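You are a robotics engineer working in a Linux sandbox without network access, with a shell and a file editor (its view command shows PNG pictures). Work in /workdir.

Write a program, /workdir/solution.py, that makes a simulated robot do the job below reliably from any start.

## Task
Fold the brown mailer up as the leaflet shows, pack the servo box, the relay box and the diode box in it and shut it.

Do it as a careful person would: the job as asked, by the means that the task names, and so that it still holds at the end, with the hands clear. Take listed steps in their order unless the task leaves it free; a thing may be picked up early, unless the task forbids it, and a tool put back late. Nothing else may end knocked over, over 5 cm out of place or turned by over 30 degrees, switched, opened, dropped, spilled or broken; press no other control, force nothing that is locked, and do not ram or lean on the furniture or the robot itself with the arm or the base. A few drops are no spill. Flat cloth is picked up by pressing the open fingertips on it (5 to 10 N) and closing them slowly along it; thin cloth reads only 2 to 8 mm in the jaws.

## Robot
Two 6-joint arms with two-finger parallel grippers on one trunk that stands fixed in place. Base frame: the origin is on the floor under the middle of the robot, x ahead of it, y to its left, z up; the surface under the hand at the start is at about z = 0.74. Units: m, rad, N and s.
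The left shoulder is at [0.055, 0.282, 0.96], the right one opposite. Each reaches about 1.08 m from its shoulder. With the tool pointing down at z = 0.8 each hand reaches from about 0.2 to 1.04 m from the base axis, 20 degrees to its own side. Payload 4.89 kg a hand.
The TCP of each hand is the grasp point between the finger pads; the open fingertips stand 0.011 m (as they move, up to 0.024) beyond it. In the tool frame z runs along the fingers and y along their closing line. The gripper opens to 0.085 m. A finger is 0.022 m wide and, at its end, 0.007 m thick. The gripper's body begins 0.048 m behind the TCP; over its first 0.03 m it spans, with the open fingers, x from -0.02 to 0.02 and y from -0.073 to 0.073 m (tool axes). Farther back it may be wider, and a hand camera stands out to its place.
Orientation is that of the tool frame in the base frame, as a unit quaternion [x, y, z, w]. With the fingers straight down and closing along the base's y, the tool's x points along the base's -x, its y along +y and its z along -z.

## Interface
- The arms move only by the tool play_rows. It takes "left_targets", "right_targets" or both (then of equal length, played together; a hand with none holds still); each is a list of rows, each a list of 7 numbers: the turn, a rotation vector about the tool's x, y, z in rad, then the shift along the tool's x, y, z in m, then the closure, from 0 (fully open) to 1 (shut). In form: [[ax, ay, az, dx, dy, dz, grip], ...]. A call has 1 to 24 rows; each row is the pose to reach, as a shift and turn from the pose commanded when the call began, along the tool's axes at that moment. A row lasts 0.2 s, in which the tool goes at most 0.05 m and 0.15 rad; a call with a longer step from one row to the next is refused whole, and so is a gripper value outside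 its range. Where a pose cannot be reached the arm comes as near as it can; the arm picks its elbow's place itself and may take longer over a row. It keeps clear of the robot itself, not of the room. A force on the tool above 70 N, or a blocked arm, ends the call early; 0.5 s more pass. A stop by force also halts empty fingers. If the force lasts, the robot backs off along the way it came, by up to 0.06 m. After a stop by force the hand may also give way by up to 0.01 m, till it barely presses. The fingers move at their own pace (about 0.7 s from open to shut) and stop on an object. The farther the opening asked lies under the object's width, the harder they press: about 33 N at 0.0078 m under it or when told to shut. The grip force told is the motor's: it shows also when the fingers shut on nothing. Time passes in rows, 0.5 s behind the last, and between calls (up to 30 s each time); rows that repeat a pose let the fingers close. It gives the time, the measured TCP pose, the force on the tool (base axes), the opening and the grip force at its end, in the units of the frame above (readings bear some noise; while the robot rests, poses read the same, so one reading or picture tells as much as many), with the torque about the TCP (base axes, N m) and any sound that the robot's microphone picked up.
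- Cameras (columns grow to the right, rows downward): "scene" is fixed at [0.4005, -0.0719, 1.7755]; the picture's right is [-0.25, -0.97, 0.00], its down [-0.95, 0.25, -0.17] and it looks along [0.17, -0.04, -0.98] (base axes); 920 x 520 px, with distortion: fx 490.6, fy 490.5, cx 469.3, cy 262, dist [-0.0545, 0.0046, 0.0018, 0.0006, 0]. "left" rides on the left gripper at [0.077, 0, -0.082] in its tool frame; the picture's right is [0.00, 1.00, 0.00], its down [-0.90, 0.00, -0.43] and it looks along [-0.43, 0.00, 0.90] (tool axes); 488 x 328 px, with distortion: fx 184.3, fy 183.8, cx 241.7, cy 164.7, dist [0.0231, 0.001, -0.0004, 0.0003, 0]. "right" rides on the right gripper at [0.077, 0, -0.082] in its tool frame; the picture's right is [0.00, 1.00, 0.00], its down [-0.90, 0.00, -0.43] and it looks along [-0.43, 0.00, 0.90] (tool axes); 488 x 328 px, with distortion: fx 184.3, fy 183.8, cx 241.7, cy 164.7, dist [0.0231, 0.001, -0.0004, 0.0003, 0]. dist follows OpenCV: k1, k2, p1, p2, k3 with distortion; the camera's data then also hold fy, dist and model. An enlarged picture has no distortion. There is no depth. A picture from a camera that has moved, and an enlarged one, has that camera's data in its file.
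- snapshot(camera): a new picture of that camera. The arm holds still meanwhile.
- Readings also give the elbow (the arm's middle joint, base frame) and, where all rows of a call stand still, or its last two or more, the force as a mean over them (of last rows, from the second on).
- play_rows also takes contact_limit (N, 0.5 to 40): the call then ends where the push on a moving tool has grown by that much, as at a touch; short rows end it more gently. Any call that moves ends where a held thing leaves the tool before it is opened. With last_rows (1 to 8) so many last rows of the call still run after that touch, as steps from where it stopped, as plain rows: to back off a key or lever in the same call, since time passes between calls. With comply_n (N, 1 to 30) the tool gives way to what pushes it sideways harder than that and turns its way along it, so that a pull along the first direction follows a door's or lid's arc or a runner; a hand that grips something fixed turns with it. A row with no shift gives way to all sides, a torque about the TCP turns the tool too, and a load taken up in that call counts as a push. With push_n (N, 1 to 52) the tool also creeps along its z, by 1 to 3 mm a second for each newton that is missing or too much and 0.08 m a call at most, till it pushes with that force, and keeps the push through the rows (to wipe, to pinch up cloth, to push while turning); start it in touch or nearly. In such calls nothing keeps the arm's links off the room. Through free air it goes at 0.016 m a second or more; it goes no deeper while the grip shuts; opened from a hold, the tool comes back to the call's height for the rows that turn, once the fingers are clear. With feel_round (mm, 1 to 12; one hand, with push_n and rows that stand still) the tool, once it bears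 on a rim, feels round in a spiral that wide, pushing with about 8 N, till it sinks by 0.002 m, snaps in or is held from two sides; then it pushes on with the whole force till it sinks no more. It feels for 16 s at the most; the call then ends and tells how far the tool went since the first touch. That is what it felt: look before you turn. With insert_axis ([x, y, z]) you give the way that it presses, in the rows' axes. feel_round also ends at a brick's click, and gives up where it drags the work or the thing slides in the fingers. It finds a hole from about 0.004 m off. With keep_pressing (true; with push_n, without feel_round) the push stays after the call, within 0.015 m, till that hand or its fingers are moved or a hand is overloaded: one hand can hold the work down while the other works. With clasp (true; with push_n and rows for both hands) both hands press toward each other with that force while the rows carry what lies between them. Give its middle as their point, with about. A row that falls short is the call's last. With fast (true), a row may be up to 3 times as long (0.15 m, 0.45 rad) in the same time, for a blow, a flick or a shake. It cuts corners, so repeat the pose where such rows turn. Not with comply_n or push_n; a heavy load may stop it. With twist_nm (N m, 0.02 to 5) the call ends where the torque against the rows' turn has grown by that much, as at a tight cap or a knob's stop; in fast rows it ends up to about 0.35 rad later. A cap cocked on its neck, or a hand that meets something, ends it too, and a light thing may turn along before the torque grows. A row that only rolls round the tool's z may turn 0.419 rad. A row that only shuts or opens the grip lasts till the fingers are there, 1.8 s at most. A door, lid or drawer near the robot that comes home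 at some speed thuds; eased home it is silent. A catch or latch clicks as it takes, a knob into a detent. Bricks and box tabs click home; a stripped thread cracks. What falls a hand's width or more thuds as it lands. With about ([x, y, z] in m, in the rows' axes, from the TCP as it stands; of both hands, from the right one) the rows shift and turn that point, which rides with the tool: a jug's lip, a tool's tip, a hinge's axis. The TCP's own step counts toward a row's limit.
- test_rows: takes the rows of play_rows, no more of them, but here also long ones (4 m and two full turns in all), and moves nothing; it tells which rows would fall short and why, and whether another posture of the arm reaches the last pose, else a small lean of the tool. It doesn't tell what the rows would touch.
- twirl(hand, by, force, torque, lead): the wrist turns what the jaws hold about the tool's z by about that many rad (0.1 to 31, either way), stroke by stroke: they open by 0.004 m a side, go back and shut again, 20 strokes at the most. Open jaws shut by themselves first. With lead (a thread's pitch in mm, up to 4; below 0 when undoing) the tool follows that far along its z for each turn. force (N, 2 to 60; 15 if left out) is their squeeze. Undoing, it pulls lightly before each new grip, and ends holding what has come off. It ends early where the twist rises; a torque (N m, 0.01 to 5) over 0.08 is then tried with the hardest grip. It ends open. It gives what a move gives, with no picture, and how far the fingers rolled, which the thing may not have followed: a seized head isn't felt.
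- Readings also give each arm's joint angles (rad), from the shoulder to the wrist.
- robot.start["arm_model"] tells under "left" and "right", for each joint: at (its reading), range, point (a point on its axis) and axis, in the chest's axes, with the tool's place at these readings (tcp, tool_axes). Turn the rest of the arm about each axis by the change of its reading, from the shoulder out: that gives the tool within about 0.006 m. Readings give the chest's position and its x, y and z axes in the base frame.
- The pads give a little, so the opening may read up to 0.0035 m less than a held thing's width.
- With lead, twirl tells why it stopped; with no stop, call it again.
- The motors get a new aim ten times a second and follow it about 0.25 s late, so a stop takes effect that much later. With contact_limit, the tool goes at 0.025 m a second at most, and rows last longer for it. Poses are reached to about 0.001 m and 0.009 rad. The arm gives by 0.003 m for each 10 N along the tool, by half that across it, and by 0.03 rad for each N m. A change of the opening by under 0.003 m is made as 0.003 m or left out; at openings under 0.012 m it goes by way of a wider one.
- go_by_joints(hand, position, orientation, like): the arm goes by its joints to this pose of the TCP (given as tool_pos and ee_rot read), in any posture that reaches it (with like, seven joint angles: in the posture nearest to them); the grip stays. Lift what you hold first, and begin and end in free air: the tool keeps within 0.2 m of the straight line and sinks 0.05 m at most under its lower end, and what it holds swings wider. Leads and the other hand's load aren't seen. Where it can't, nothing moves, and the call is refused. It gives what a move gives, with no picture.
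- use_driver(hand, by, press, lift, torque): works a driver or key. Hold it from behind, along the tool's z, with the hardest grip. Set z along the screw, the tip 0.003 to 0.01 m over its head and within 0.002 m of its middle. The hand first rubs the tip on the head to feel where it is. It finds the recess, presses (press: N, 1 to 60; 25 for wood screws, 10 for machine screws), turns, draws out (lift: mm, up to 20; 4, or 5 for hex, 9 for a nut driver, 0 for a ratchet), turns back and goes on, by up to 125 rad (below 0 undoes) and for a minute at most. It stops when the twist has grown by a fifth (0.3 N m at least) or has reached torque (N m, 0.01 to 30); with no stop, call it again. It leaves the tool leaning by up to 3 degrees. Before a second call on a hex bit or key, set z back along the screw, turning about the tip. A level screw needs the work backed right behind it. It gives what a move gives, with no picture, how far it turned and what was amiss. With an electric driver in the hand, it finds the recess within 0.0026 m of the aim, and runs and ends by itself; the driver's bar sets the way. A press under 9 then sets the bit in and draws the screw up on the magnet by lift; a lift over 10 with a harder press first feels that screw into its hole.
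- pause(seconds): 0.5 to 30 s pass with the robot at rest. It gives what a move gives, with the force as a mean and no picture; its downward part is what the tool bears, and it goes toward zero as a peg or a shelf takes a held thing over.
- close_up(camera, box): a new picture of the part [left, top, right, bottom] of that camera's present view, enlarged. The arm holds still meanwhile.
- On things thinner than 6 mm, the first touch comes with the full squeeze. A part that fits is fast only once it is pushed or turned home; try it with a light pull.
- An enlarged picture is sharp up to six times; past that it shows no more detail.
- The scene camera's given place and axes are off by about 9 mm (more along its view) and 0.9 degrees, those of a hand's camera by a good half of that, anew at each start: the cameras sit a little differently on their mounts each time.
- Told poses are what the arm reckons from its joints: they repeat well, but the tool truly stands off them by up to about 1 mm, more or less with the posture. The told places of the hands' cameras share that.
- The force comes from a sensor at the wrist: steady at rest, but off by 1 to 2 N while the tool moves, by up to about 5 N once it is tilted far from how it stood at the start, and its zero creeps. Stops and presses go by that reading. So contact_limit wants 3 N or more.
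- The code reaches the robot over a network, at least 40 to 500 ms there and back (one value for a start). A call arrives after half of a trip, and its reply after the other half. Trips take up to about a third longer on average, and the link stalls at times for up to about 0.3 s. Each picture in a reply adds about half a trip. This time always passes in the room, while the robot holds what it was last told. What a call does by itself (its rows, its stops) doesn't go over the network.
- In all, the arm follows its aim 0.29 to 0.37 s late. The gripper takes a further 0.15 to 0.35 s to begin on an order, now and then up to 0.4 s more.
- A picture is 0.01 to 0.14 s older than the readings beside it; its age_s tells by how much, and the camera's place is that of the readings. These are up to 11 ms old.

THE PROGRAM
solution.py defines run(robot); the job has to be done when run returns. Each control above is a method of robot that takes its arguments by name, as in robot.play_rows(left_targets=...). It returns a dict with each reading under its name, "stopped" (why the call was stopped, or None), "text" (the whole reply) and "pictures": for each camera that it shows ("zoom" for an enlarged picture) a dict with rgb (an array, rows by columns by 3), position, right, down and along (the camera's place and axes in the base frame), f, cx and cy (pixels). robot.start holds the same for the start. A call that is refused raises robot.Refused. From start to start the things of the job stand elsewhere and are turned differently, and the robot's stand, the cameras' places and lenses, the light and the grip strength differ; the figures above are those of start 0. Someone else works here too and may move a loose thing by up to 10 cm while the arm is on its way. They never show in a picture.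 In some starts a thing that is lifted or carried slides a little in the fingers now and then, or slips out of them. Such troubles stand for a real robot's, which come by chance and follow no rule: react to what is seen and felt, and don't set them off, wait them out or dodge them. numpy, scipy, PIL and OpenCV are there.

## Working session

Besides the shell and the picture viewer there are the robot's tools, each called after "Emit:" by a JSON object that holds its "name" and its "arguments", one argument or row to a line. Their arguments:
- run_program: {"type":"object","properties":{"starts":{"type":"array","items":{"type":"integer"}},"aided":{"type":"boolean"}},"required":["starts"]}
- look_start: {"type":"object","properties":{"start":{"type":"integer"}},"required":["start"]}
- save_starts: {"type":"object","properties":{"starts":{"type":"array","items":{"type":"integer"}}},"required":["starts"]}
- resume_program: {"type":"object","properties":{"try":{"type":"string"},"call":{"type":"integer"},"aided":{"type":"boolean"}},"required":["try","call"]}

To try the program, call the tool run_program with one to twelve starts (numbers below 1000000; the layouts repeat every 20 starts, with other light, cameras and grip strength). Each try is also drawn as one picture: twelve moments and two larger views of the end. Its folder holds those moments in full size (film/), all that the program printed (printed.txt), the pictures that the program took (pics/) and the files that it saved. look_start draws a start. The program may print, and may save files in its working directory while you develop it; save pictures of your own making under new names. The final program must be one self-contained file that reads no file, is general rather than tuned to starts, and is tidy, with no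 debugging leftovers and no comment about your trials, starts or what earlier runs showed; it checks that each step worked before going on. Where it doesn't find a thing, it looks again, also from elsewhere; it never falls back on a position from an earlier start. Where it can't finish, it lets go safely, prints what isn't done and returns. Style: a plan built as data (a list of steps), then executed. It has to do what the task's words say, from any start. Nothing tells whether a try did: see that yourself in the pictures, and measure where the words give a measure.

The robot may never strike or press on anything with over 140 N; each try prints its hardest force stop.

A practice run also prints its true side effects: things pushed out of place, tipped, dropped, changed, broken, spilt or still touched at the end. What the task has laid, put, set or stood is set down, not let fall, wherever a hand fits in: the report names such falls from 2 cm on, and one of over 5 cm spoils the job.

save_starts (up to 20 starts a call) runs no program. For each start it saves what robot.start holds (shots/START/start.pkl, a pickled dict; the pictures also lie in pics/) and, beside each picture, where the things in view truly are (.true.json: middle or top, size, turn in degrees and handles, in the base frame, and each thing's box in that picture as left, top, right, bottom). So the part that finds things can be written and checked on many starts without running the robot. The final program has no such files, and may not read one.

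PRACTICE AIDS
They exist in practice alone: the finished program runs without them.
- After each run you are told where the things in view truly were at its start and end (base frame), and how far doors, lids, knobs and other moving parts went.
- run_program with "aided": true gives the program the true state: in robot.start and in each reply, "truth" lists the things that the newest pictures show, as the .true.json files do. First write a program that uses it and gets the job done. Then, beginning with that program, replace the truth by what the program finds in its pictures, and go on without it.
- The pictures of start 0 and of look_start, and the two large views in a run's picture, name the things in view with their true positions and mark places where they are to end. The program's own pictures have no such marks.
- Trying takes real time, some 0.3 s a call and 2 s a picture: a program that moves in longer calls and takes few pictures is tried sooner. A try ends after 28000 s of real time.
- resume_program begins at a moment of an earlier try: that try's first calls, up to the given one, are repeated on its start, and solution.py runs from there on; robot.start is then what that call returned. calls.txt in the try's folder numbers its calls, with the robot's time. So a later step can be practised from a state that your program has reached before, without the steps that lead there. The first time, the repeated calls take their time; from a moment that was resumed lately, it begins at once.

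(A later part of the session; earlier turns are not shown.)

```bash
cd /workdir; cat dev/lib.py dev/s1.py dev/s2.py
```

```text
import numpy as np, cv2, time, pickle
from scipy.spatial.transform import Rotation as Rot
np.set_printoptions(precision=4, suppress=True, linewidth=200)
A=lambda *v: np.array(v,float)
X,Y,Z=np.eye(3)
TABLE=740.
def rz(d): return Rot.from_euler('z',d,degrees=True).as_matrix()
def ry(d): return Rot.from_euler('y',d,degrees=True).as_matrix()
def rx(d): return Rot.from_euler('x',d,degrees=True).as_matrix()
def rot(ax,d): return Rot.from_rotvec(unit(ax)*np.radians(d)).as_matrix()
def sin(d): return np.sin(np.radians(d))
def cos(d): return np.cos(np.radians(d))
def wrap(a,n=360): return (a+n/2)%n-n/2
def unit(v):
    v=np.array(v,float); return v/np.linalg.norm(v)
def frame(z,y=None,x=None):
    z=unit(z)
    if y is not None:
        y=np.array(y,float); y=unit(y-z*(y@z)); x=np.cross(y,z)
    else:
        x=np.array(x,float); x=unit(x-z*(x@z)); y=np.cross(z,x)
    return np.c_[x,y,z]
def tool(lx=0,ly=0,cam=(0,-1)):
    return frame(-A(np.tan(np.radians(lx)),np.tan(np.radians(ly)),1),x=(*cam,0))
DOWN=tool(cam=(-1,0))
HANDS=('left','right')
def other(h): return 'left' if h=='right' else 'right'
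def tipz(w): return 24.3-57.2+np.sqrt(57.2**2-(w/2-6.2)**2)
def hand_points(w):
    t=tipz(w); h=w/2; pts=[]
    def box(x0,x1,y0,y1,z0,z1,st=8):
        g=np.meshgrid(*[np.linspace(a,b,max(2,int(abs(b-a)/st)+1)) for a,b in ((x0,x1),(y0,y1),(z0,z1))]); pts.append(np.stack(g,-1).reshape(-1,3))
    for s in (1,-1):
        box(-11,11,s*h,s*(h+7),t-37,t); box(-7,7,s*(h+6),s*(h+13),t-45,t-6); box(-14,14,s*h,s*(h+31),t-58,t-44)
        for f in np.linspace(0,1,6):
            y=(h+31)*(1-f)+f*(64+w*.1); z=(t-51)*(1-f)+f*(-66-w*.26); box(-16,16,s*(y-12),s*y,z-5,z+5)
    box(-20,20,-43,43,-110,-52); box(-56,-31,-17,17,-140,-82); box(62,100,-17,17,-115,-80)
    for z in range(-290,-100,12):
        a=np.linspace(0,2*np.pi,24); r=40 if z>-170 else 48; pts.append(np.c_[r*np.cos(a),r*np.sin(a),np.full(24,z)])
    return np.vstack(pts)
def clearance(pl,pr):
    from scipy.spatial import cKDTree
    P=[p+hand_points(w)@R.T for p,R,w in (pl,pr)]
    return cKDTree(P[0]).query(P[1])[0].min()
class Bot:
    """poses: (tcp mm, R, opening mm) in the base frame"""
    def __init__(s,robot):
        s.r=robot; s.cmd={}; s.meas={}; s.n=0; s.truth={}; s.fresh=set(); s.unsure=set(); s.take(robot.start)
        for h in HANDS:
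            p,R,w=s.meas[h]; s.cmd[h]=(p,R,0. if w<3 else min(w,85.))
    def take(s,rep):
        if 'left_tool_pos' in rep:
            s.last=rep
            for h in HANDS: s.meas[h]=(np.array(rep[h+'_tool_pos'],float)*1000,Rot.from_quat(rep[h+'_ee_rot']).as_matrix(),rep[h+'_gripper_width']*1000)
        tr=rep.get('truth')
        if tr and rep.get('pictures'):
            if isinstance(tr,dict): tr=tr.get('things',tr)
            s.fresh=set()
            for t in tr: n=t['name'].replace('brown mailer ',''); s.truth[n]=t; s.fresh.add(n)
        return rep
    def call(s,name,**k):
        s.n+=1; rep=s.take(getattr(s.r,name)(**k))
        extra=[l for l in rep['text'].split('\n') if l.strip() and not l.startswith(('left_','right_','t:','chest','left joints allow','right joints allow','stops so far'))]
        if extra and name not in('snapshot','close_up'): print('   note',s.n,str(extra)[:300])
        if rep.get('stopped'): print('   STOP',s.n,rep['stopped'])
        return rep
    def rows(s,h,poses):
        p0,R0,_=s.cmd[h]
        return [[*map(float,Rot.from_matrix(R0.T@R).as_rotvec()),*map(float,R0.T@(p-p0)/1000),float(np.clip(1-w/85,0,1))] for p,R,w in poses]
    def dense(s,paths,step,turn):
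        n=max(len(v) for v in paths.values()); out={h:[] for h in paths}; cur={h:s.cmd[h] for h in paths}
        for i in range(n):
            nxt={h:v[min(i,len(v)-1)] for h,v in paths.items()}
            rv={h:Rot.from_matrix(cur[h][1].T@nxt[h][1]).as_rotvec() for h in paths}
            m=int(np.ceil(max(max(1,np.linalg.norm(nxt[h][0]-cur[h][0])/step,np.linalg.norm(rv[h])/turn) for h in paths)-1e-9))
            for h in paths:
                for f in np.arange(1,m+1)/m:
                    out[h].append((cur[h][0]+(nxt[h][0]-cur[h][0])*f,cur[h][1]@Rot.from_rotvec(rv[h]*f).as_matrix(),cur[h][2]+(nxt[h][2]-cur[h][2])*f))
            cur=nxt
        return out
    def go(s,paths,step=45,turn=.145,free=False,**opt):
        d=s.dense(paths,step,turn); n=len(next(iter(d.values())))
        cl=min(clearance(*[d[h][i] if h in d else s.cmd[h] for h in HANDS]) for i in sorted({*range(0,n,3),n-1}))
        if cl<12: print('   TIGHT',s.n+1,round(cl))
        for i in range(0,n,24):
            rep=s.call('play_rows',**{h+'_targets':s.rows(h,d[h][i:i+24]) for h in d},**opt)
            for h in d:
                s.cmd[h]=d[h][i:i+24][-1]; off=s.meas[h][0]-s.cmd[h][0]
                if rep['stopped'] or 'push_n' in opt or 'comply_n' in opt or np.linalg.norm(off)>15:
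                    if np.linalg.norm(off)>15: print('   SHORT',s.n,h,off.round(1),s.last[h+'_joint angles'])
                    s.cmd[h]=(*s.meas[h][:2],s.cmd[h][2]); s.unsure.add(h)
            if rep['stopped']: break
        if free:
            for h in d:
                off=s.meas[h][0]-s.cmd[h][0]
                if h not in s.unsure and np.linalg.norm(off)>2: print('   drift',s.n,h,off.round(2))
                s.cmd[h]=(*s.meas[h][:2],s.cmd[h][2]); s.unsure.discard(h)
        return rep
    def snap(s,c='scene'): return s.call('snapshot',camera=c)['pictures'][c]
    def zoom(s,c,box): return s.call('close_up',camera=c,box=[int(b) for b in box])['pictures']['zoom']
    def F(s,h): return np.array(s.last[h+'_ft_force'])
    def angles(s):
        return ' '.join(f"{''.join(w[0] for w in n.split()).upper() if n!='lid' else 'LID'}={t['now']:.0f}" for n,t in sorted(s.truth.items()) if 'now' in t and n in s.fresh and abs(t['now'])>=2)
def project(pic,P):
    P=np.atleast_2d(P)/1000-np.array(pic['position'])
    z=P@np.array(pic['along']); x=P@np.array(pic['right'])/z; y=P@np.array(pic['down'])/z
    if 'dist' in pic:
        k1,k2,p1,p2,k3=pic['dist']; r2=x*x+y*y; d=1+k1*r2+k2*r2**2+k3*r2**3
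        x,y=x*d+2*p1*x*y+p2*(r2+2*x*x),y*d+p1*(r2+2*y*y)+2*p2*x*y
    return np.c_[x*pic['f']+pic['cx'],y*pic.get('fy',pic['f'])+pic['cy']]
def pose(tip,R,w=0.): return (np.array(tip,float)-R[:,2]*tipz(w),R,float(w))
def raised(q,d): return (q[0]+Z*d,q[1],q[2])
def jaws(q,w): return (q[0],q[1],float(w))
PIV={'front wall':(0,-54),'back wall':(0,54),'left outer wall':(-88,0),'right outer wall':(88,0)}
FLAT={'lid':(0,112),'tuck flap':(0,216.6),'left inner wall':(-153.3,0),'right inner wall':(153.3,0),'left wall top':(-146.4,0),'right wall top':(146.4,0)}
class Job:
    def __init__(s,robot):
        s.b=Bot(robot); s.floor={h:0. for h in HANDS}
        if 'brown mailer' not in s.b.truth: s.b.snap('scene')
        s.sync()
    def sync(s):
        T=s.b.truth; m=T['brown mailer']; src=[(0,0)]; dst=[m['centre'][:2]]
        for n,p in {**PIV,**FLAT}.items():
            if n in s.b.fresh and (n in PIV or T[n]['pivot'][2]<.743): src.append(p); dst.append(T[n]['pivot'][:2])
        src=np.array(src,float); dst=np.array(dst)*1000; a=src-src.mean(0); b=dst-dst.mean(0)
        yaw=np.degrees(np.arctan2((a[:,0]*b[:,1]-a[:,1]*b[:,0]).sum(),(a*b).sum()))
        s.yaw=m['yaw']+np.clip(wrap(yaw-m['yaw']),-.5,.5) if len(src)>1 else m['yaw']; s.M=rz(s.yaw)
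        s.c=A(*(dst.mean(0)-s.M[:2,:2]@src.mean(0)),TABLE); s.tilt=m['tilt']
    def look(s,tag='',cams=('scene',)):
        for c in cams:
            s.b.snap(c); s.sync(); print('LOOK',tag,s.b.n,s.b.last['t'],c,s.b.angles(),s.walls(),s.c[:2].round(1),round(s.yaw,1),s.tilt)
    def walls(s):
        out={}
        for n in s.b.fresh:
            if n.endswith(' ear'):
                p=s.M.T@(np.array(s.b.truth[n]['pivot'])*1000-s.c); k='fw' if 'front' in n else 'bw'
                out[k]=round(np.degrees(np.arctan2(p[2]-1.4,(-p[1] if k=='fw' else p[1])-54)))
        return ' '.join(f'{k}~{v}' for k,v in sorted(out.items()))
    def at(s,P,R,w=0): return pose(s.c+s.M@np.array(P,float),s.M@R,w)
    def tip(s,h):
        p,R,w=s.b.meas[h]; return s.M.T@(p+R[:,2]*tipz(min(w,85))-s.c)
    def F(s,h): return s.M.T@s.b.F(h)
    def rep(s,tag,h): print('  ',tag,s.b.n,s.b.last['t'],'tip',s.tip(h).round(1),'F',s.F(h).round(1),'oth',s.F(other(h)).round(1),'w',round(s.b.meas[h][2],1))
    def go(s,h,path,**k): return s.b.go({h:path},**k)
    def hold(s,h,P,R,w=0,force=25,up=60):
        P=np.array(P,float); lift=11*abs(R[2,0])+(7+w/2)*abs(R[2,1])
        s.go(h,[s.at(P+Z*up,R,w),s.at(P+Z*(lift+3),R,w)])
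        s.go(h,[s.b.cmd[h]]*4,push_n=force,keep_pressing=True,insert_axis=list(map(float,s.b.cmd[h][1].T@-Z))); s.rep('hold',h)
    def up(s,h,d=80): s.go(h,[raised(s.b.cmd[h],d)],free=True)
    def away(s,*hs):
        s.b.go({h:[(A(*s.b.cmd[h][0][:2],max(s.b.cmd[h][0][2],930)),*s.b.cmd[h][1:]),(A(430,330 if h=='left' else -330,1000),DOWN,s.b.cmd[h][2])] for h in hs},free=True)
def polar(piv,out,phi,rad,off=1.4,up=Z): return piv+(out*cos(phi)+up*sin(phi))*rad+(out*sin(phi)-up*cos(phi))*off
def touch(P,n,R,w=0):
    soft=lambda v: np.clip(v/.2,-1,1)
    return P+R[:,0]*11*soft(R[:,0]@n)+R[:,1]*(7+w/2)*soft(R[:,1]@n),R
def aim(az,lean,roll):
    return rot(A(-sin(az),cos(az),0),lean)@tool(cam=(cos(roll),sin(roll)))
def park(j,name,spot,h='right'):
    b=j.b; t=b.truth[name]; c=np.array(t['centre'])*1000; R=rz(wrap(t['yaw']-90,180))@DOWN
    g=pose(A(c[0],c[1],c[2]-6),R,38)
    j.go(h,[raised(jaws(g,65),120),jaws(g,65)]); j.go(h,[jaws(g,28)]); print(name,b.meas[h][2])
    q=pose(A(*spot,TABLE+5),DOWN,38)
    j.go(h,[raised(jaws(g,28),40),raised(jaws(q,28),40),jaws(q,28)]); j.go(h,[jaws(q,55)]); j.go(h,[raised(jaws(q,55),100)],free=True)
GRIPS=[(180,0),(-180,0),(0,-85),(0,240),(100,165),(-100,165),(108,80),(-108,80),(108,-80),(-108,-80),(0,165),(118,0),(-118,0)]
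def slide(j,goal,yaw,force=6,step=20):
    b=j.b; turn=wrap(yaw-j.yaw); n=max(1,np.ceil(abs(turn)/75)); y1=j.yaw+turn/n
    mid=A(0,55,0); m0=j.c+j.M@mid; m1=A(*goal,TABLE)+rz(yaw)@mid
    def where(P,f): return m0+(m1-m0)*f+rz(j.yaw+turn/n*f)@(A(*P,0)-mid)
    def score(P,Q): return min(min((where(P,f)-where(Q,f))[1],260) for f in (0,.5,1))-.3*np.linalg.norm((A(*P,0)+A(*Q,0))/2-mid)
    P,Q=max(((P,Q) for P in GRIPS for Q in GRIPS),key=lambda pq:score(*pq)); pts=dict(left=P,right=Q); c0,y0=j.c,j.yaw
    Rs=dict(left=tool(0,12,cam=(-1,0)),right=tool(0,-12,cam=(-1,0))); z={h:2.8+1.5 for h in HANDS}
    at=lambda h,f,dz=0: pose(where(pts[h],f)+Z*(z[h]+dz),Rs[h])
    b.go({h:[at(h,0,100),at(h,0,6)] for h in HANDS},free=True); F0={h:b.F(h)[2] for h in HANDS}
    for h in HANDS: z[h]-=1.5
    for k in range(3):
        b.go({h:[at(h,0)]*2 for h in HANDS},step=5); miss={h:force-(b.F(h)[2]-F0[h]) for h in HANDS}
        for h in HANDS: z[h]-=.42*miss[h]
        if max(map(abs,miss.values()))<3: break
    b.go({h:[at(h,f) for f in np.linspace(0,1,5)] for h in HANDS},step=step); print('  F',b.F('left'),b.F('right'))
    b.go({h:[at(h,1,6),at(h,1,150)] for h in HANDS},free=True)
    j.look('slid',['left']); print('  want',(m1-m0)[:2].round(1),round(y1-y0,1),'got',(j.c+j.M@mid-m0)[:2].round(1),round(j.yaw-y0,1))
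def prepare(j,goal=(430,0)):
    j.away('left','right'); j.look('start')
    for k,n in enumerate(('relay box','diode box','servo box')): park(j,n,(430,-380-100*k))
    for k in range(5):
        slide(j,goal,-90)
        if abs(wrap(j.yaw+90))<4 and np.linalg.norm(j.c[:2]-goal)<12: break
def corner(j,P,out,R):
    # pose with the closed fingers' leading bottom corner (narrow side) on P
    return j.at(P+R[:,0]*11*np.sign(R[:,0]@out),R)
def edge_lift(j,h,piv,out,length,R,want,sag,top=65):
    def at(phi,rad,dz): return corner(j,polar(piv,out,phi,rad)+Z*dz,out,R)
    j.go(h,[at(0,length+8,100),at(0,length+8,5)],free=True); F0=j.F(h); dz=-1.
    for k in range(3):
        j.go(h,[at(0,length+8,dz)],step=4); f=(j.F(h)-F0)[2]
        if f>1.5: break
        dz-=1.2
    z0=j.tip(h)[2]; dz+=(f-1)*.35; rad=length-want*.5
    for k in range(3):
        j.go(h,[at(0,rad,dz)],step=4); f=(j.F(h)-F0); f=f@out-.5*max(f[2],0); j.rep('edge',h)
        if f>want-1: break
        rad-=np.clip((want-f)*.6,.8,3)
    j.go(h,[at(p,rad-np.interp(p,*sag),z0) for p in np.linspace(0,top,14)[1:]],step=6); j.rep('lift',h)
def front_wall(j):
    j.hold('left',(15,25,2.8),tool(-35,15))
    h='right'; R=tool()
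    edge_lift(j,h,A(25,-54,1.4),-Y,57.3,R,10,([0,40,65],[0,0,-2]))
    P=lambda phi,rad,x=25: corner(j,polar(A(x,-54,1.4),-Y,phi,rad),-Y,R)
    j.go(h,[P(78,51),P(90,49,30),P(105,48,38),P(120,48,46)],step=8); j.rep(120,h); j.look('120',['left'])
    j.go(h,[P(90,48,46),P(60,50,46),P(45,70,46),raised(P(45,70,46),50)],step=20,free=True); j.look('FW',['left'])
def break_back(j,top=55):
    b=j.b; h='right'; j.up('left',60)
    j.hold('left',(-5,82,2.8),tool(-35,10),force=20)
    hinge=A(0,54,1.4)
    def P(psi,w,dy=0):
        f=hinge+rx(-psi)@A(40,-108+dy,0); turn=rx(-psi*.55)
        return j.at(f+turn@A(0,0,34),turn@tool(cam=(1,0)),w)
    j.go(h,[raised(P(0,70,-8),60),P(0,70,-8)]); j.go(h,[P(0,50,-4),P(0,30),P(0,30),P(0,0)]); j.go(h,[P(0,0)]*2); j.rep('pinch',h)
    j.go(h,[P(p,0) for p in np.linspace(0,top,7)[1:]],step=12); j.rep('top',h); j.look('top',['left'])
    j.go(h,[P(p,0) for p in np.linspace(top,28,4)[1:]],step=15)
    j.go('left',[j.at((-60,70,90),tool(-35,10)),j.at((-145,0,110),tool(-30,0,cam=(-1,0)),85)],free=True)
    j.go(h,[P(p,0) for p in (20,10,1)],step=15); j.rep('down',h)
    j.hold('left',(-145,0,2.8),tool(-30,0,cam=(-1,0)),w=85,up=30)
    j.go(h,[jaws(b.cmd[h],70)]); j.up(h,100); j.look('broken',['left'])
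def sink(j,h,path,z,limit=45):
    # follow path(z) downward until the measured tip is at z
    zc=j.tip(h)[2]
    for k in range(5):
        miss=j.tip(h)[2]-z
        if miss<1 or j.F(h)[2]>limit: break
        zc-=min(12,miss*1.4); j.go(h,[path(max(z,j.tip(h)[2]-12),zc)],step=3); j.rep('sink',h); j.look('',[other(h)])
def back_wall(j,rest):
    h='right'; piv=A(-20,54,1.4)
    P=lambda phi,rad,d: corner(j,polar(piv,Y,phi,rad)-Z*d,Y,tool())
    j.go(h,[P(rest+25,235,0),P(rest,228,0),P(rest,228,24)],free=True); j.go(h,[P(rest,212,20)],step=8); j.rep('touch',h)
    j.go(h,[P(p,212,20) for p in np.linspace(rest,50,6)]+[P(p,212,25) for p in range(60,91,10)]+[P(p,187,0) for p in range(100,141,10)],step=25); j.rep(140,h); j.look('140',['left'])
    j.go(h,[P(p,187,0) for p in range(130,69,-10)]+[P(60,200,0),P(60,250,0)],step=35,free=True); j.look('rest',['left'])
    def Q(phi,x,lean,roll,r=46): return j.at(*touch(polar(A(x,54,1.4),Y,phi,r),Y*sin(phi)-Z*cos(phi),aim(65,lean,roll)))
    j.go(h,[j.at((100,190,190),aim(65,30,-80)),j.at((100,140,70),aim(65,58,-80)),Q(50,66,58,-80)],free=True)
    j.go(h,[Q(70,66,58,-80),Q(80,64,55,-80),Q(90,62,52,-80),Q(100,58,46,-82),Q(110,54,40,-85),Q(122,47,30,-88,48),Q(135,40,20,-90,50)],step=10); j.rep(135,h)
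    sink(j,h,lambda z,zc: j.at((36,21+(z-12)*.25,zc),aim(65,20,-90)),13)
    j.go(h,[Q(135,45,20,-90),Q(110,55,40,-85),Q(90,62,52,-80),Q(65,66,58,-80),j.at((150,110,80),aim(65,50,-80))],step=20,free=True); j.look('BW',['left'])
def front_over(j):
    h='right'; R=tool(0,-15)
    P=lambda phi,rad: corner(j,polar(A(30,-54,1.4),-Y,phi,rad),-Y,R)
    j.go(h,[j.at((200,60,110),tool(20,10)),j.at((170,-60,110),tool()),j.at((30,-120,90),tool()),j.at((30,-125,30),tool())],free=True)
    j.go(h,[j.at((30,-100,32),tool()),P(80,48),P(95,48),P(110,50),P(125,52),P(135,53)],step=10); j.rep(135,h)
    sink(j,h,lambda z,zc: j.at((30,-13-(z-12)*.35,zc),R),12)
    j.go(h,[P(140,52),P(115,50),P(95,50),P(75,55),raised(P(75,55),50)],step=20,free=True); j.look('FW',['left'])
```

```bash
cd /workdir; cat dev/s3.py dev/s4.py dev/s5.py dev/e8.py dev/mk.sh
```

```text
EARS={1:[(-65,40,45,8,18),(-37,40,45,5,18),(0,38,48,0,16),(45,38,45,-5,14),(90,38,38,-15,14),(120,40,30,-22,15),(170,42,28,-24,15)],
     -1:[(-65,38,0,0,30),(-30,38,10,0,28),(0,38,25,0,22),(45,38,35,0,15),(90,30,40,0,13),(120,32,40,-3,13),(170,42,42,8,14)]}
def ear(j,h,sy,top=168):
    sx=1 if h=='right' else -1; K=np.array(EARS[sy],float); out=X*sx; inn=-Y*sy
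    def Q(th,dr=0):
        r,lx,ly,z=[np.interp(th,K[:,0],K[:,i]) for i in (1,2,3,4)]
        R=tool(sx*lx,ly); p,_=touch(polar(A(85*sx,54*sy,z),out,th,r+dr,up=inn),out*sin(th)-inn*cos(th),R); p[2]=z
        return j.at(p,R)
    q=Q(-65)
    if sy>0:
        pre=(q[0]+j.M@A(45*sx,25*sy,15),q[1],0.); j.go(h,[j.at((210*sx,-40,100),tool(sx*20,0)),j.at((200*sx,110,80),tool(sx*45,8)),pre,q],free=True)
    else: j.go(h,[raised(q,60),q],free=True)
    j.go(h,[Q(t) for t in np.arange(-45,91,15)],step=12); j.rep(90,h); j.look('90',[other(h)])
    j.go(h,[Q(t) for t in np.linspace(105,top,5)],step=10); j.rep(top,h); j.look('top',[other(h)])
    q=Q(70); j.go(h,[Q(t) for t in (135,110,90,70)]+[(q[0]+j.M@A(50*sx,0,45),q[1],0.)],step=20,free=True); j.look('rest',[other(h)])
def square_back(j,h):
    sx=1 if h=='right' else -1; piv=A(20*sx,54,1.4)
    P=lambda phi,rad: corner(j,polar(piv,Y,phi,rad),Y,tool())
    j.go(h,[j.at((200*sx,0,130),tool(15*sx,0)),j.at((160*sx,60,250),tool()),raised(P(65,200),60),P(65,200)],free=True)
    j.go(h,[P(80,190),P(90,190),P(102,190)],step=15); j.rep('sq',h); j.look('',[other(h)])
    j.go(h,[P(75,190),raised(P(75,190),60),j.at((160*sx,60,250),tool()),j.at((200*sx,0,130),tool(15*sx,0))],free=True); j.look('',[other(h)])
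def side(j,h,W=45,y=-6):
    sx=1 if h=='right' else -1; out=X*sx
    j.go(h,[j.at((190*sx,0,100),tool(sx*15,0,cam=(sx,-1)))],free=True)
    piv=A(88*sx,y,1.4); R=tool(cam=(sx,0))
    edge_lift(j,h,piv,out,122,R,5,([0,15,30,65],[0,1,1,2.75]),top=36)
    E=lambda phi,rad,d=0: corner(j,polar(piv,out,phi,rad)-Z*d,out,R)
    j.go(h,[E(25,121),E(15,123),E(12,130),E(1,130)],step=12); j.look('set',[h])
    j.go(h,[E(1,119)]+[E(p,119-np.interp(p,[5,20,65],[0,1.5,3]),np.interp(p,[5,40,65],[8,8,0])) for p in range(5,66,5)],step=8); j.rep('lift2',h); j.look('',[h])
    def N(x,z,a=0): return j.at((sx*x,y,z),tool(0,-8,cam=(sx*cos(a),-sin(a))))
    j.go(h,[N(125,108),N(105,108),N(85,105),N(68,94,30),N(56,78,70),N(49,66,90)],step=8); j.rep('over',h); j.look('',[h])
    def C(x,z,w=W,l=0): return j.at((sx*(x+w/2*cos(l)),y,z+w/2*sin(l)),tool(-l*sx,-8),w)
    for path in ([C(49,66,15),C(49,66,30),C(50,66),C(50,45),C(51,28)],[C(58,24,38,4),C(66,22,31,8),C(73,21,24,8),C(77,21,19,8)],[C(79.5,21,15,8)],[C(79.5,21,10,8)],[C(79.5,14,10,8)]):
        for k in range(2):
            if not j.go(h,path+path[-1:],step=5)['stopped']: break
        j.rep('roll',h); j.look('',[h])
    j.go(h,[C(71,20,31,8)]*4); j.look('open',[h]); j.go(h,[C(71,100,31,0)],free=True); j.look('done',[h])
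def hold_wall(j,h,force=30):
    sx=1 if h=='right' else -1; R=tool(25*sx,0,cam=(sx,0)); w=44
    P=A(93*sx,-18,61.2-1.7)
    j.go(h,[j.at(P+A(15*sx,0,45),R,w),j.at(P+Z*4,R,w)],free=True)
    j.go(h,[j.b.cmd[h]]*4,push_n=force,keep_pressing=True,insert_axis=list(map(float,j.b.cmd[h][1].T@-Z))); j.rep('hold',h)
HINGE=A(0,55,59.4)
def upv(a): return A(0,-sin(a),cos(a))
def break_tuck(j,h,back=-55,lean=50):
    sx=1 if h=='right' else -1
    def P(lam,om,w,d=20): return j.at(HINGE+X*20*sx+104.6*upv(lam)+(d+24.3-tipz(w))*upv(om),rx(om)@tool(cam=(sx,0)),w)
    j.go(h,[raised(P(0,0,60),60),P(0,0,60)],free=True); j.go(h,[P(0,0,20),P(0,0,0),P(0,0,0),P(0,0,0)]); j.rep('pinch',h)
    j.go(h,[P(back*f,lean*f,0) for f in np.linspace(0,1,9)[1:]],step=15); j.rep('bent',h); j.look('',[other(h),'scene'])
    j.go(h,[P(back+(-24-back)*f,lean+(28-lean)*f,0) for f in np.linspace(0,1,5)[1:]],step=15); j.rep('rest',h)
    j.go(h,[P(-24,28,60)]*4+[P(-24,28,60,80)],free=True); j.look('tuck',[h,'scene'])
def wing(j,h,lam=-24,L=45):
    sx=1 if h=='right' else -1; ex=X*sx; eu=upv(lam); en=upv(lam+90)
    R=frame(-(cos(L)*eu+sin(L)*ex),x=cos(L)*ex-sin(L)*eu)
    def P(s,nf,w,back=0): return j.at(HINGE+ex*(77+s)+eu*75+en*(nf-w/2)+R[:,0]*11-R[:,2]*back,R,w)
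    def T(al,w,back=0):
        Q=rot(np.cross(ex,en),al); return j.at(HINGE+ex*77+eu*62+Q@(ex*30-R[:,2]*(back+24.3-tipz(w))),Q@R,w)
    j.go(h,[T(0,50,110),T(0,50)],free=True); j.go(h,[T(0,0)]*4); j.rep('pinch',h)
    j.go(h,[T(a,0) for a in range(10,111,10)]); j.rep('turned',h); j.look('',[h])
    j.go(h,[T(a,0) for a in range(100,59,-10)]); j.go(h,[T(60,25)]*3+[T(60,25,50),P(70,15,40,10),P(45,15,40)],step=20,free=True); j.look('',[h])
    j.go(h,[P(24,21,42),P(12,27,44),P(1.4,30,44)],step=5); j.rep(90,h); j.look('',[h])
    j.go(h,[P(-15,27,35),P(-23,18,22),P(-25,10,14),P(-25,10,14)],step=4); j.rep(160,h); j.look('',[h])
    j.go(h,[P(-25,1.4,0)]*4); j.rep('squeeze',h); j.look('',[h])
    j.go(h,[P(-25,16,30)]*3+[P(-25,35,50),P(-25,60,75),P(-25,60,75),P(-25,60,75),P(-25,60,75,90)],step=12,free=True); j.look('wing',[h,other(h)])
def shut(j,h):
    sx=1 if h=='right' else -1; o=HINGE+X*10*sx
    on_lid=lambda lam,a: o+(104.6-a)*upv(lam)+1.4*upv(lam-90)
    def P(lam,a,om,w,up=0): return j.at(on_lid(lam,a)+upv(om+90)*w/2+Z*up,rx(om)@tool(cam=(sx,0)),w)
    def V(lam,tau,om,b):
        c2=o+104.6*upv(lam)+b*upv(lam+tau)+1.4*upv(lam+tau-90); a=(on_lid(lam,0)-c2)@upv(om)/cos(lam-om)
        return P(lam,a,om,np.linalg.norm(c2-on_lid(lam,a)))
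    j.go(h,[P(-34,12,-15,85,90),P(-34,12,-15,85)],free=True)
    j.go(h,[P(l,12,-15,85) for l in range(-25,16,10)],step=10); j.rep(15,h); j.look('',[other(h)])
    j.go(h,[P(l,12,-15,85) for l in range(25,56,10)],step=10); j.rep(55,h); j.look('',[other(h)])
    j.go(h,[P(55,12,-10,42)]*2,step=5); j.look('',[other(h)])
    j.go(h,[V(55,55,-5,30),V(55,70,0,30),V(55,85,6,30),V(55,100,12,28),V(55,112,15,26)],step=4); j.rep('cage',h); j.look('',[other(h)])
    j.go(h,[V(60,112,17,25),V(65,112,20,25),V(72,106,22,24)],step=4); j.rep('in',h); j.look('',[other(h)])
    j.go(h,[P(72,30,0,60)]*2+[P(80,30,0,65),P(90,30,0,70),P(90,30,0,70,-2)],step=5); j.rep('home',h); j.look('',[other(h)])
    j.up(h,80); j.look('shut',[other(h),h])
def run(robot):
    j=Job(robot); b=j.b
    j.go('right',[j.at((160,60,290),tool(20,0,cam=(1,0)),20)],free=True)
    wing(j,'right')
    if j.b.truth['right lid wing']['now']<75: return
    j.go('right',[j.at((170,-20,170),tool(25,0,cam=(1,0)),44)]); hold_wall(j,'right')
    j.up('left',70); j.go('left',[j.at((-200,60,230),tool(-30,0,cam=(-1,0)),20)],free=True)
    wing(j,'left'); j.go('left',[j.at((-120,70,260),tool(-10,10,cam=(-1,0)),85)],free=True); shut(j,'left')
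    j.up('right',80); j.look('end',['right'])
#!/bin/bash
cd /workdir; cat dev/lib.py "$@" > solution.py; python3 -m py_compile solution.py
```

```bash
cd /workdir; cat dev/geo.py; cat dev/mont.py; for f in dev/e[1-7].py; do echo "== $f"; cat $f | head -40; done; ls runs; nproc; free -g
```

```text
import sys,glob
for f in ('lib','model'): exec(open(f'/workdir/dev/{f}.py').read())
from scipy.spatial import cKDTree
def sample(poly,st=3):
    p=np.array(poly,np.float32); lo,hi=p.min(0),p.max(0)
    g=np.stack(np.meshgrid(np.arange(lo[0],hi[0]+.1,st),np.arange(lo[1],hi[1]+.1,st)),-1).reshape(-1,2)
    g=[q for q in g if cv2.pointPolygonTest(p,tuple(map(float,q)),False)>=0]
    for a,b in zip(p,np.roll(p,-1,0)): g+=list(np.linspace(a,b,int(np.linalg.norm(b-a)/st)+2))
    return np.c_[np.array(g),np.full(len(g),1.4)]
SAMP={n:sample(v[3]) for n,v in PANELS.items()}
def card(ang): 
    return {n:SAMP[n]@place(n,ang)[0].T+place(n,ang)[1] for n in PANELS}
def hp(w,st=4):
    t=tipz(w); h=w/2; parts={}
    def box(n,x0,x1,y0,y1,z0,z1):
        g=np.meshgrid(*[np.linspace(a,b,max(2,int(abs(b-a)/st)+1)) for a,b in ((x0,x1),(y0,y1),(z0,z1))]); parts.setdefault(n,[]).append(np.stack(g,-1).reshape(-1,3))
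    for s in (1,-1):
        box('pad',-11,11,s*h,s*(h+7),t-37,t)
        for d in range(6,45,4): box('stem',-7-d*.14,7+d*.14,s*(h+6),s*(h+13+.42*(d-6)),t-d,t-d)
        box('knuckle',-14,14,s*(h+1),s*(h+31),t-58,t-44)
        for f in np.linspace(0,1,9):
            y=(h+31)*(1-f)+f*(64+w*.1); z=(t-51)*(1-f)+f*(-66-w*.26); box('link',-16,16,s*(y-12),s*y,z-5,z+5)
            y=(h+7)*(1-f)+f*13; z=(t-44)*(1-f)+f*(-78); box('inner',-19,19,s*(y-6),s*(y+6),z-3,z+3)
    box('body',-20,20,-17,17,-60,-48); box('body',-30,30,-43,43,-110,-66); box('block',-56,-31,-17,17,-140,-82); box('cam',62,100,-17,17,-115,-80)
    for z in range(-290,-100,6):
        a=np.linspace(0,2*np.pi,48); r=40 if z>-170 else 48; parts.setdefault('wrist',[]).append(np.c_[r*np.cos(a),r*np.sin(a),np.full(48,z)])
    return {k:np.vstack(v) for k,v in parts.items()}
def world(q): return {k:q[0]+v@q[1].T for k,v in hp(q[2]).items()}
def report(q,ang,oth=None,lim=14,tag=''):
    H=world(q); C=card(ang); out=[]
    if oth is not None: C['HAND']=np.vstack(list(world(oth).values()))
    for n,c in C.items():
        T=cKDTree(c); best=sorted((T.query(v,distance_upper_bound=60)[0].min()-1.4,k) for k,v in H.items())
        b=[f'{k}:{d:.0f}' for d,k in best if d<lim and k!='stem'][:3]
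        if b: out.append(n+'['+' '.join(b)+']')
    lo=min((v[:,2].min(),k) for k,v in H.items() if k not in('pad','stem'))
    if lo[0]<25: out.append(f'table[{lo[1]}:{lo[0]:.0f}]')
    print(tag,' '.join(out))
START=pickle.load(open('/workdir/shots/16/start.pkl','rb'))
class Arm:
    def __init__(s,start,h):
        m=start['arm_model'][h]; s.q0=np.array(m['at']); s.rng=np.array(m['range']); s.P=np.array(m['point'])+A(*start['chest position']); s.W=np.array(m['axis'],float)
        s.tcp=np.array(m['tcp'])+A(*start['chest position']); s.R=np.array(m['tool_axes']).T
        u,_,v=np.linalg.svd(s.R); s.R=u@v; s.idx=[0,1,3,4,5,6]
    def fk(s,q):
        R=np.eye(3); t=np.zeros(3); pts=[]; axs=[]
        for i in s.idx:
            w=s.W[i]/np.linalg.norm(s.W[i]); pts.append(R@s.P[i]+t); axs.append(R@w)
            Ri=cv2.Rodrigues(w*(q[i]-s.q0[i]))[0]; t=t+R@(s.P[i]-Ri@s.P[i]); R=R@Ri
        return R@s.tcp+t,R@s.R,np.array(pts),np.array(axs)
    def ik(s,p,R,q=None):
        q=np.array(s.q0 if q is None else q,float)
        for _ in range(100):
            p1,R1,pts,axs=s.fk(q); e=np.r_[p-p1,0.3*cv2.Rodrigues(R@R1.T)[0].ravel()]
            if np.linalg.norm(e)<2e-4: return q,True
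            J=np.r_[np.cross(axs,p1-pts).T,0.3*axs.T]; dq=J.T@np.linalg.solve(J@J.T+1e-4*np.eye(6),e)
            q[s.idx]+=dq*min(1,0.2/np.abs(dq).max()); q=np.clip(q,s.rng[:,0],s.rng[:,1])
        return q,False
ARMS={h:Arm(START,h) for h in HANDS}
def joints(h,qs,c=(430,0),show=True):
    M=rz(-90); q=None; out=[]
    for p,R,w in qs:
        q,ok=ARMS[h].ik((A(*c,740)+M@p)/1000,M@R,q); pts=ARMS[h].fk(q)[2]; out.append(q)
        if show: print('   ',ok,np.degrees(q[[0,1,3,4,5,6]]).round(0),'w1',pts[3].round(2),'w2',pts[4].round(2),'w3',pts[5].round(2))
    return out
_H={}
def margin(q,T,oth=None):
    if q[2] not in _H:
        H=hp(q[2],6); far=np.vstack([v for k,v in H.items() if k not in('pad','stem')]); d=tipz(q[2])-far[:,2]
        _H[q[2]]=(far,np.interp(d,[40,130,300],[1,1.4,3]))
    far,wt=_H[q[2]]; P=q[0]+far@q[1].T
    m=min(((T.query(P,distance_upper_bound=100)[0]-1.4)/wt).min(),(P[:,2]/wt).min()*.8)
    if oth is not None: m=min(m,(oth.query(P,distance_upper_bound=100)[0]/wt).min())
    return m
def tree(ang): return cKDTree(np.vstack(list(card(ang).values())))
def htree(q): return cKDTree(np.vstack(list(world(q).values())))
import sys,glob
from PIL import Image, ImageDraw
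# usage: mont.py out cols scale files...
out,cols,sc=sys.argv[1],int(sys.argv[2]),float(sys.argv[3])
fs=sys.argv[4:]
ims=[Image.open(f).convert('RGB') for f in fs]
w=int(max(i.size[0] for i in ims)*sc); h=int(max(i.size[1] for i in ims)*sc)
W=Image.new('RGB',(w*cols,h*((len(ims)+cols-1)//cols)))
for k,(f,i) in enumerate(zip(fs,ims)):
    s=min(w/i.size[0],h/i.size[1]); i=i.resize((int(i.size[0]*s),int(i.size[1]*s)),Image.LANCZOS)
    ImageDraw.Draw(i).text((4,4),f.split('/')[-1],fill=(255,255,0))
    W.paste(i,((k%cols)*w,(k//cols)*h))
W.save(out)
== dev/e1.py
def run(robot):
    b=Bot(robot); c,M=b.mailer()
    # top view of the blank with the right camera looking straight down
    Rv=M@rz(90)@DOWN@ry(25.5)
    print('cam along',Rv@A(-.43,0,.9))
    b.go(left=[(A(.5,.45,1.1),DOWN)])
    print(b.last['text']); print(b.last.keys(), b.last['pictures'].keys())
    for tgt,hh in (((0,0.08),0.36),((0.11,0.0),0.2),((0.06,0.18),0.2)):
        cam=c+M@A(*tgt,hh); p=cam-Rv@A(.077,0,-.082)
        b.go(right=[(p,Rv)]); print(b.meas['right'][0]-p)
        pic=b.snap('right'); z=b.zoom('right',[90,60,394,265]); print(b.truth['brown mailer'])
    # look at the left gripper with the right camera
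    b.go(right=[(A(.5,-.15,1.0),DOWN)])
    RL=frame((0,-1,0),y=(1,0,0)); 
    if (RL@A(1,0,0))[2]<0: RL=frame((0,-1,0),y=(-1,0,0))
    b.joints('left',A(.45,0.05,1.25),RL) if False else None
    print(robot.test_rows(left_targets=b.rows('left',[(A(.5,.1,1.2),RL,0)]))['text'])
    print(robot.test_rows(left_targets=b.rows('left',[(A(.5,.1,1.2),RL@rz(180),0)]))['text'])
== dev/e2.py
def run(robot):
    b=Bot(robot); c,M=A(.524,-.024,.74),rz(-105); b.verbose=False
    W=lambda x,y,z: c+M@A(x,y,z)/1000
    TIP=0.024
    g=1; X=25
    def pose(phi,rad,tilt,off=-1.3):
        RR=M@rx(tilt)@rz(180)@DOWN
        ydir=RR[:,1]*np.sign(RR[:,1]@M[:,1])
        lead=RR[:,2]*TIP+ydir*0.006*np.clip((180-phi-tilt)/10,-1,1)
        a=np.radians(phi)
        return (W(X,-54-rad*np.cos(a)+off*np.sin(a),1.3+rad*np.sin(a)+off*np.cos(a))-lead,RR,g)
    rep=lambda tag: print(tag,b.last['t'],(M.T@(b.meas['right'][0]-b.cmd['right'][0]))*1000,M.T@b.F('right'),M.T@b.F('left'))
    def show(tag): b.snap('left'); print(tag,b.last['t'],b.truth['front wall']['now'],b.angles(),b.truth['brown mailer']['centre'])
    T=lambda p: np.interp(p,[60,100,150],[50,35,20])
    b.go(right=[pose(p,46,T(p)) for p in range(50,131,10)]); rep(130)
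    for top in (145,160,170,180):
        b.go(right=[pose(top,46,T(top))]*2,step=.005); rep(top); show(top)
    b.go(right=[pose(p,46,T(p)) for p in range(170,59,-10)]); rep('back'); show('back')
    b.go(right=[pose(p,46,T(p)) for p in range(60,171,10)]+[pose(190,46,20)]*10); rep('again'); show('again')
    b.go(right=[pose(p,46,T(p)) for p in range(170,59,-10)]); rep('back'); show('back')
== dev/e3.py
def run(robot):
    b=Bot(robot); b.verbose=False
    # the left camera looks level at the right hand
    pR=A(.5,-.1,1.0)
    for name,RR in (('side',DOWN@rz(90)),('front',DOWN)):
        d=A(0,-1,0)
        RL=frame(d,x=(0,0,1))@ry(25.5)
        cam=pR+A(0,.33,.04); pL=cam-RL@A(.077,0,-.082)
        b.go(left=[(pL,RL,0)],right=[(pR,RR,0)])
        for g in ((0,.5,1) if name=='side' else (1,)):
            b.go(right=[(pR,RR,g)]); b.go(right=[(pR,RR,g)]*3); print(name,g,b.last['right_gripper_width'],b.meas['right'],b.meas['left'])
            pic=b.snap('left'); u,v=project(pic,pR+A(0,0,.03))[0]
            b.zoom('left',[u-66,v-44,u+66,v+44])
            if g==1:
                u,v=project(pic,pR+A(0,0,0))[0]
                b.zoom('left',[u-40,v-27,u+40,v+27])
== dev/e4.py
def slide(j,goal,yaw):
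    b=j.b; R=tool(cam=(0,-1)); P=A(0,40,3)
    j.go('right',[j.at(P+Z*80,R,85),j.at(P+Z*4,R,85)])
    j.go('right',[b.cmd['right']]*4,push_n=8); j.rep('press','right')
    j.c,j.M=A(*goal,.74),rz(yaw); p,Rw,g=j.at(P,R,85); p[2]=b.cmd['right'][0][2]
    j.go('right',[(p,Rw,g)],push_n=8,step=.012,turn=.06); j.rep('slid','right'); print(b.last['right_ft_torque'])
    j.up('right'); j.away('right'); j.look('slid')
def edge_lift(j,h,piv,out,length,top,R,pre=2.5,step=.005):
    half=6 if abs(out@R[:,1])>.7 else 11
    def pose(phi,rad):
        d,n=around(piv,out,Z,phi); return j.at(piv+d*rad+n*1.0+out*half,R)
    p0=pose(0,length+7)
    j.go(h,[(p0[0]+Z*.06,p0[1],1),(p0[0]+Z*.004,p0[1],1),p0,p0]); j.rep('down',h)
    j.go(h,[pose(0,length-pre)]*2,step=.004); j.rep('edge',h)
    j.go(h,[pose(p,length-pre) for p in np.linspace(0,top/2,5)[1:]],step=step); j.rep('half',h)
    j.go(h,[pose(p,length-pre) for p in np.linspace(top/2,top,5)[1:]],step=step); j.rep('top',h)
    return pose(top,length+14)
def sweep(j,piv,out,up,phi,rad,R):
    d,n=around(piv,out,up,phi); return j.at(piv+d*rad+n*(1.4+reach(R,n)),R)
def run(robot):
    j=Job(robot); b=j.b
    j.away('left')
    slide(j,(.45,0),-90)
    j.hold('left',(10,28,3),tool(-35,15,cam=(0,1)))
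    piv=A(22,-54,1.4)
    off=edge_lift(j,'right',piv,-Y,57.3,65,tool(cam=(1,0)))
    j.go('right',[off]); j.look('lifted',['left'])
    piv=A(45,-54,1.4); T=lambda p: tool(0,-np.interp(p,[50,100,150],[55,35,15]),cam=(1,0))
    S=lambda p,r=44: sweep(j,piv,-Y,Z,p,r,T(p))
    j.go('right',[S(50,85),S(18,75),S(20,50)]); j.rep('under','right')
    j.go('right',[S(p) for p in range(30,141,10)],step=.01); j.rep(140,'right'); j.look('140',['left'])
    for p in (155,165,172):
        j.go('right',[S(p)]*2,step=.004); j.rep(p,'right'); j.look(p,['right'])
    j.go('right',[S(150),S(120),S(90),S(60),S(60,90)]); j.up('left'); j.look('FW',['left'])
== dev/e5.py
def run(robot):
    j=Job(robot); prepare(j)
== dev/e6.py
def run(robot):
    j=Job(robot); b=j.b; j.up('right',75); j.go('right',[j.at((130,-30,120),tool(20,-5,cam=(1,-1)))]); hold_wall(j,'right'); j.look('',['left'])
    j.up('left',70); j.go('left',[j.at((-200,-20,100),tool(-20,0,cam=(-1,-1)))],free=True)
    ear(j,'left',1); ear(j,'left',-1); side(j,'left'); j.go('left',[j.at((-130,-30,120),tool(-20,-5,cam=(-1,-1)))]); hold_wall(j,'left'); j.look('',['left','scene'])
== dev/e7.py
def run(robot):
    j=Job(robot); b=j.b
    side(j,'left'); j.go('left',[j.at((-130,-30,120),tool(-20,-5,cam=(-1,-1)))]); hold_wall(j,'left'); j.look('',['left'])
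    j.up('right',60); j.go('right',[j.at((150,0,270),tool(cam=(1,0)),60)],free=True)
    break_tuck(j,'right')
002_start13
003_start8
004_start3
005_start3
006_start3
007_start3
008_start3
009_start3
010_start3
011_start3
012_start3
013_start2
014_start0
014_start16
014_start2
015_start16
016_start16
017_start16
018_start16
019_start16
020_start16
021_start16
022_start16
023_start16
024_start16
025_start16
026_start16
027_start16
028_start16
029_start16
030_start16
031_start16
032_start16
033_start16
2
               total        used        free      shared  buff/cache   available
Mem:               3           0           3           0           0           3
Swap:              0           0           0
```

View /workdir/start0/pics/000_scene.png

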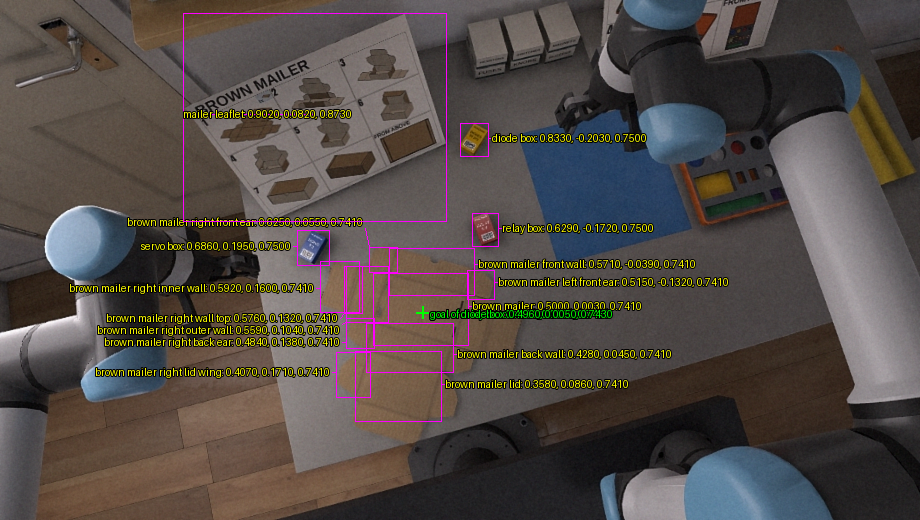

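```bash
cd /workdir; for r in 015 020 022 024 026 028 029 031 033; do echo "== $r"; grep -E "^LOOK (FW|top|broken|140|rest|BW|set|done|tuck|wing|shut|end|slid)" runs/${r}_start16/printed.txt | cut -c1-190; done; ls runs/033_start16 runs/033_start16/pics | head -30; grep -h -E "left the tool" runs/*/printed.txt | head -3
```

```text
== 015
LOOK slid 7 78.4 left  [428.3   4. ] -83.5 0
LOOK slid 12 85.3 left  [427.    0.3] -89.3 0
LOOK slid 18 94.0 left  [467.6   1. ] -87.9 0
LOOK slid 24 102.5 left  [419.8   1. ] -88.7 0
LOOK FW 50 137.4 left  [430.2   1.9] -87.9 0
== 020
LOOK BW 10 197.0 left BW=84 FW=86 LBE=-11 LFE=-36 LIW=1 LWT=-1 RBE=-11 [442.1   0.2] -86.5 0
LOOK top 17 206.1 left BW=76 FW=86 LBE=-11 LFE=-36 LIW=1 LWT=-1 RBE=150 RFE=-36 [442.8   0.3] -86.4 0
LOOK rest 19 208.8 left LBE=-11 LFE=-36 LIW=1 LWT=-1 RBE=76 RFE=-36 [442.7   0.3] -86.5 0
LOOK top 26 217.7 left BW=76 FW=80 LBE=-11 LFE=-36 LIW=1 LWT=-1 RBE=76 RFE=153 [443.    0.7] -86.3 0
LOOK rest 28 220.2 left LBE=-11 LFE=-36 LIW=1 LWT=-1 RBE=76 RFE=78 [443.    0.7] -86.3 0
LOOK end 29 220.2 right LBE=-11 LFE=-36 LIW=1 LWT=-1 RBE=76 RFE=78 [443.    0.7] -86.3 0
== 022
LOOK done 35 259.6 right FW=86 LBE=-11 LFE=-36 RBE=76 RFE=78 bw~76 fw~85 [442.7   1. ] -86.5 0
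LOOK done 36 259.6 left FW=86 LBE=-11 LFE=-36 RBE=76 RFE=78 bw~76 fw~85 [442.7   1. ] -86.5 0
== 024
LOOK done 18 275.7 right LBE=-11 LFE=-36 RBE=79 RFE=79 RIW=71 RWT=36 bw~81 fw~81 [444.  -12.7] -86.2 0
LOOK done 19 275.7 left LBE=-11 LFE=-36 RBE=79 RFE=79 RIW=71 RWT=36 bw~81 fw~81 [444.  -12.7] -86.2 0
== 026
LOOK done 36 268.0 right LBE=-22 LFE=-41 RBE=90 RFE=90 RIW=102 ROW=90 RWT=78 bw~86 fw~86 [450.9   1.9] -85.3 0
== 028
== 029
LOOK top 12 293.5 right BW=89 FW=88 LBE=164 RBE=90 RFE=90 RIW=99 ROW=90 RWT=80 bw~90 fw~88 [451.    1.2] -85.3 0
LOOK rest 14 296.4 right FW=88 LBE=85 LFE=-41 RBE=90 RFE=90 RIW=99 ROW=90 RWT=80 bw~88 fw~87 [450.9   1.1] -85.5 0
LOOK top 19 305.1 right BW=89 FW=89 LBE=85 LFE=168 RBE=90 RFE=90 RIW=99 ROW=90 RWT=80 bw~88 fw~90 [451.    1.2] -85.3 0
LOOK rest 21 307.8 right FW=89 LBE=85 LFE=86 RBE=90 RFE=90 RIW=99 ROW=90 RWT=80 bw~88 fw~89 [450.9   1.1] -85.5 0
LOOK done 42 337.0 left FW=89 LBE=84 LFE=86 LOW=6 RFE=90 RIW=99 ROW=90 RWT=80 bw~89 fw~89 [451.7   1.1] -85.2 0
== 031
LOOK set 7 320.6 left BW=89 FW=89 LBE=85 LFE=86 LOW=5 RIW=99 ROW=90 RWT=80 bw~88 fw~89 [451.4   1.2] -85.1 0
LOOK done 27 349.3 left LBE=90 LFE=90 LIW=100 LOW=90 LWT=80 RFE=90 RIW=99 ROW=90 RWT=80 bw~88 fw~88 [452.   1.] -85.5 0
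LOOK tuck 41 371.1 right BW=89 FW=89 LFE=90 LIW=99 LOW=90 LWT=80 LID=-23 RWT=80 TF=52 fw~90 [452.9   1.3] -85.0 0
LOOK tuck 42 371.1 scene BW=89 FW=89 LFE=90 LIW=99 LOW=90 LWT=80 LID=-23 RWT=80 TF=52 fw~90 [452.9   1.3] -85.0 0
== 033
LOOK wing 16 402.8 right BW=90 FW=90 LIW=99 LOW=90 LWT=80 LID=-23 RIW=99 RLW=94 RWT=80 TF=52  [453.9   0.8] -85.0 0
LOOK wing 17 402.8 left BW=90 FW=90 LIW=99 LOW=90 LWT=80 LID=-23 RIW=99 RLW=94 RWT=80 TF=52  [453.9   0.8] -85.0 0
LOOK wing 37 441.0 left BW=89 FW=90 LIW=99 LLW=93 LOW=90 LWT=80 LID=-22 RIW=99 RLW=94 ROW=90 RWT=80 TF=52  [456.    1.4] -84.9 0
LOOK wing 38 441.0 right BW=89 FW=90 LFE=90 LIW=99 LLW=93 LWT=80 LID=-22 RIW=99 RLW=94 ROW=90 RWT=80 TF=52 fw~88 [456.1   1.4] -85.0 0
LOOK shut 54 461.1 right BW=90 FW=90 LIW=99 LLW=93 LOW=90 LWT=80 LID=90 RIW=99 RLW=94 ROW=90 RWT=80 TF=89  [456.   2.] -84.8 0
LOOK shut 55 461.1 left BW=90 FW=90 LIW=99 LLW=93 LOW=90 LWT=80 LID=90 RIW=99 RLW=94 ROW=90 RWT=80 TF=89  [456.   2.] -84.8 0
LOOK end 57 462.4 right BW=90 FW=90 LIW=99 LLW=93 LOW=90 LWT=80 LID=90 RIW=99 RLW=94 ROW=90 RWT=80 TF=89  [455.8   4.6] -85.1 0
runs/033_start16:
calls.txt
film
film.png
pics
printed.txt
solution.py

runs/033_start16/pics:
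292_scene.json
292_scene.png
297_right.json
297_right.png
300_right.json
300_right.png
303_right.json
303_right.png
305_right.json
305_right.png
307_right.json
307_right.png
309_right.json
309_right.png
310_left.json
310_left.png
320_left.json
320_left.png
323_left.json
323_left.png
325_left.json
   note 24 ['stopped in row 3 (right hand): the held thing left the tool; the commanded pose is now the measured one']
   STOP 24 stopped in row 3 (right hand): the held thing left the tool; the commanded pose is now the measured one
   note 93 ['stopped in row 2 (right hand): the held thing left the tool; the commanded pose is now the measured one']
```

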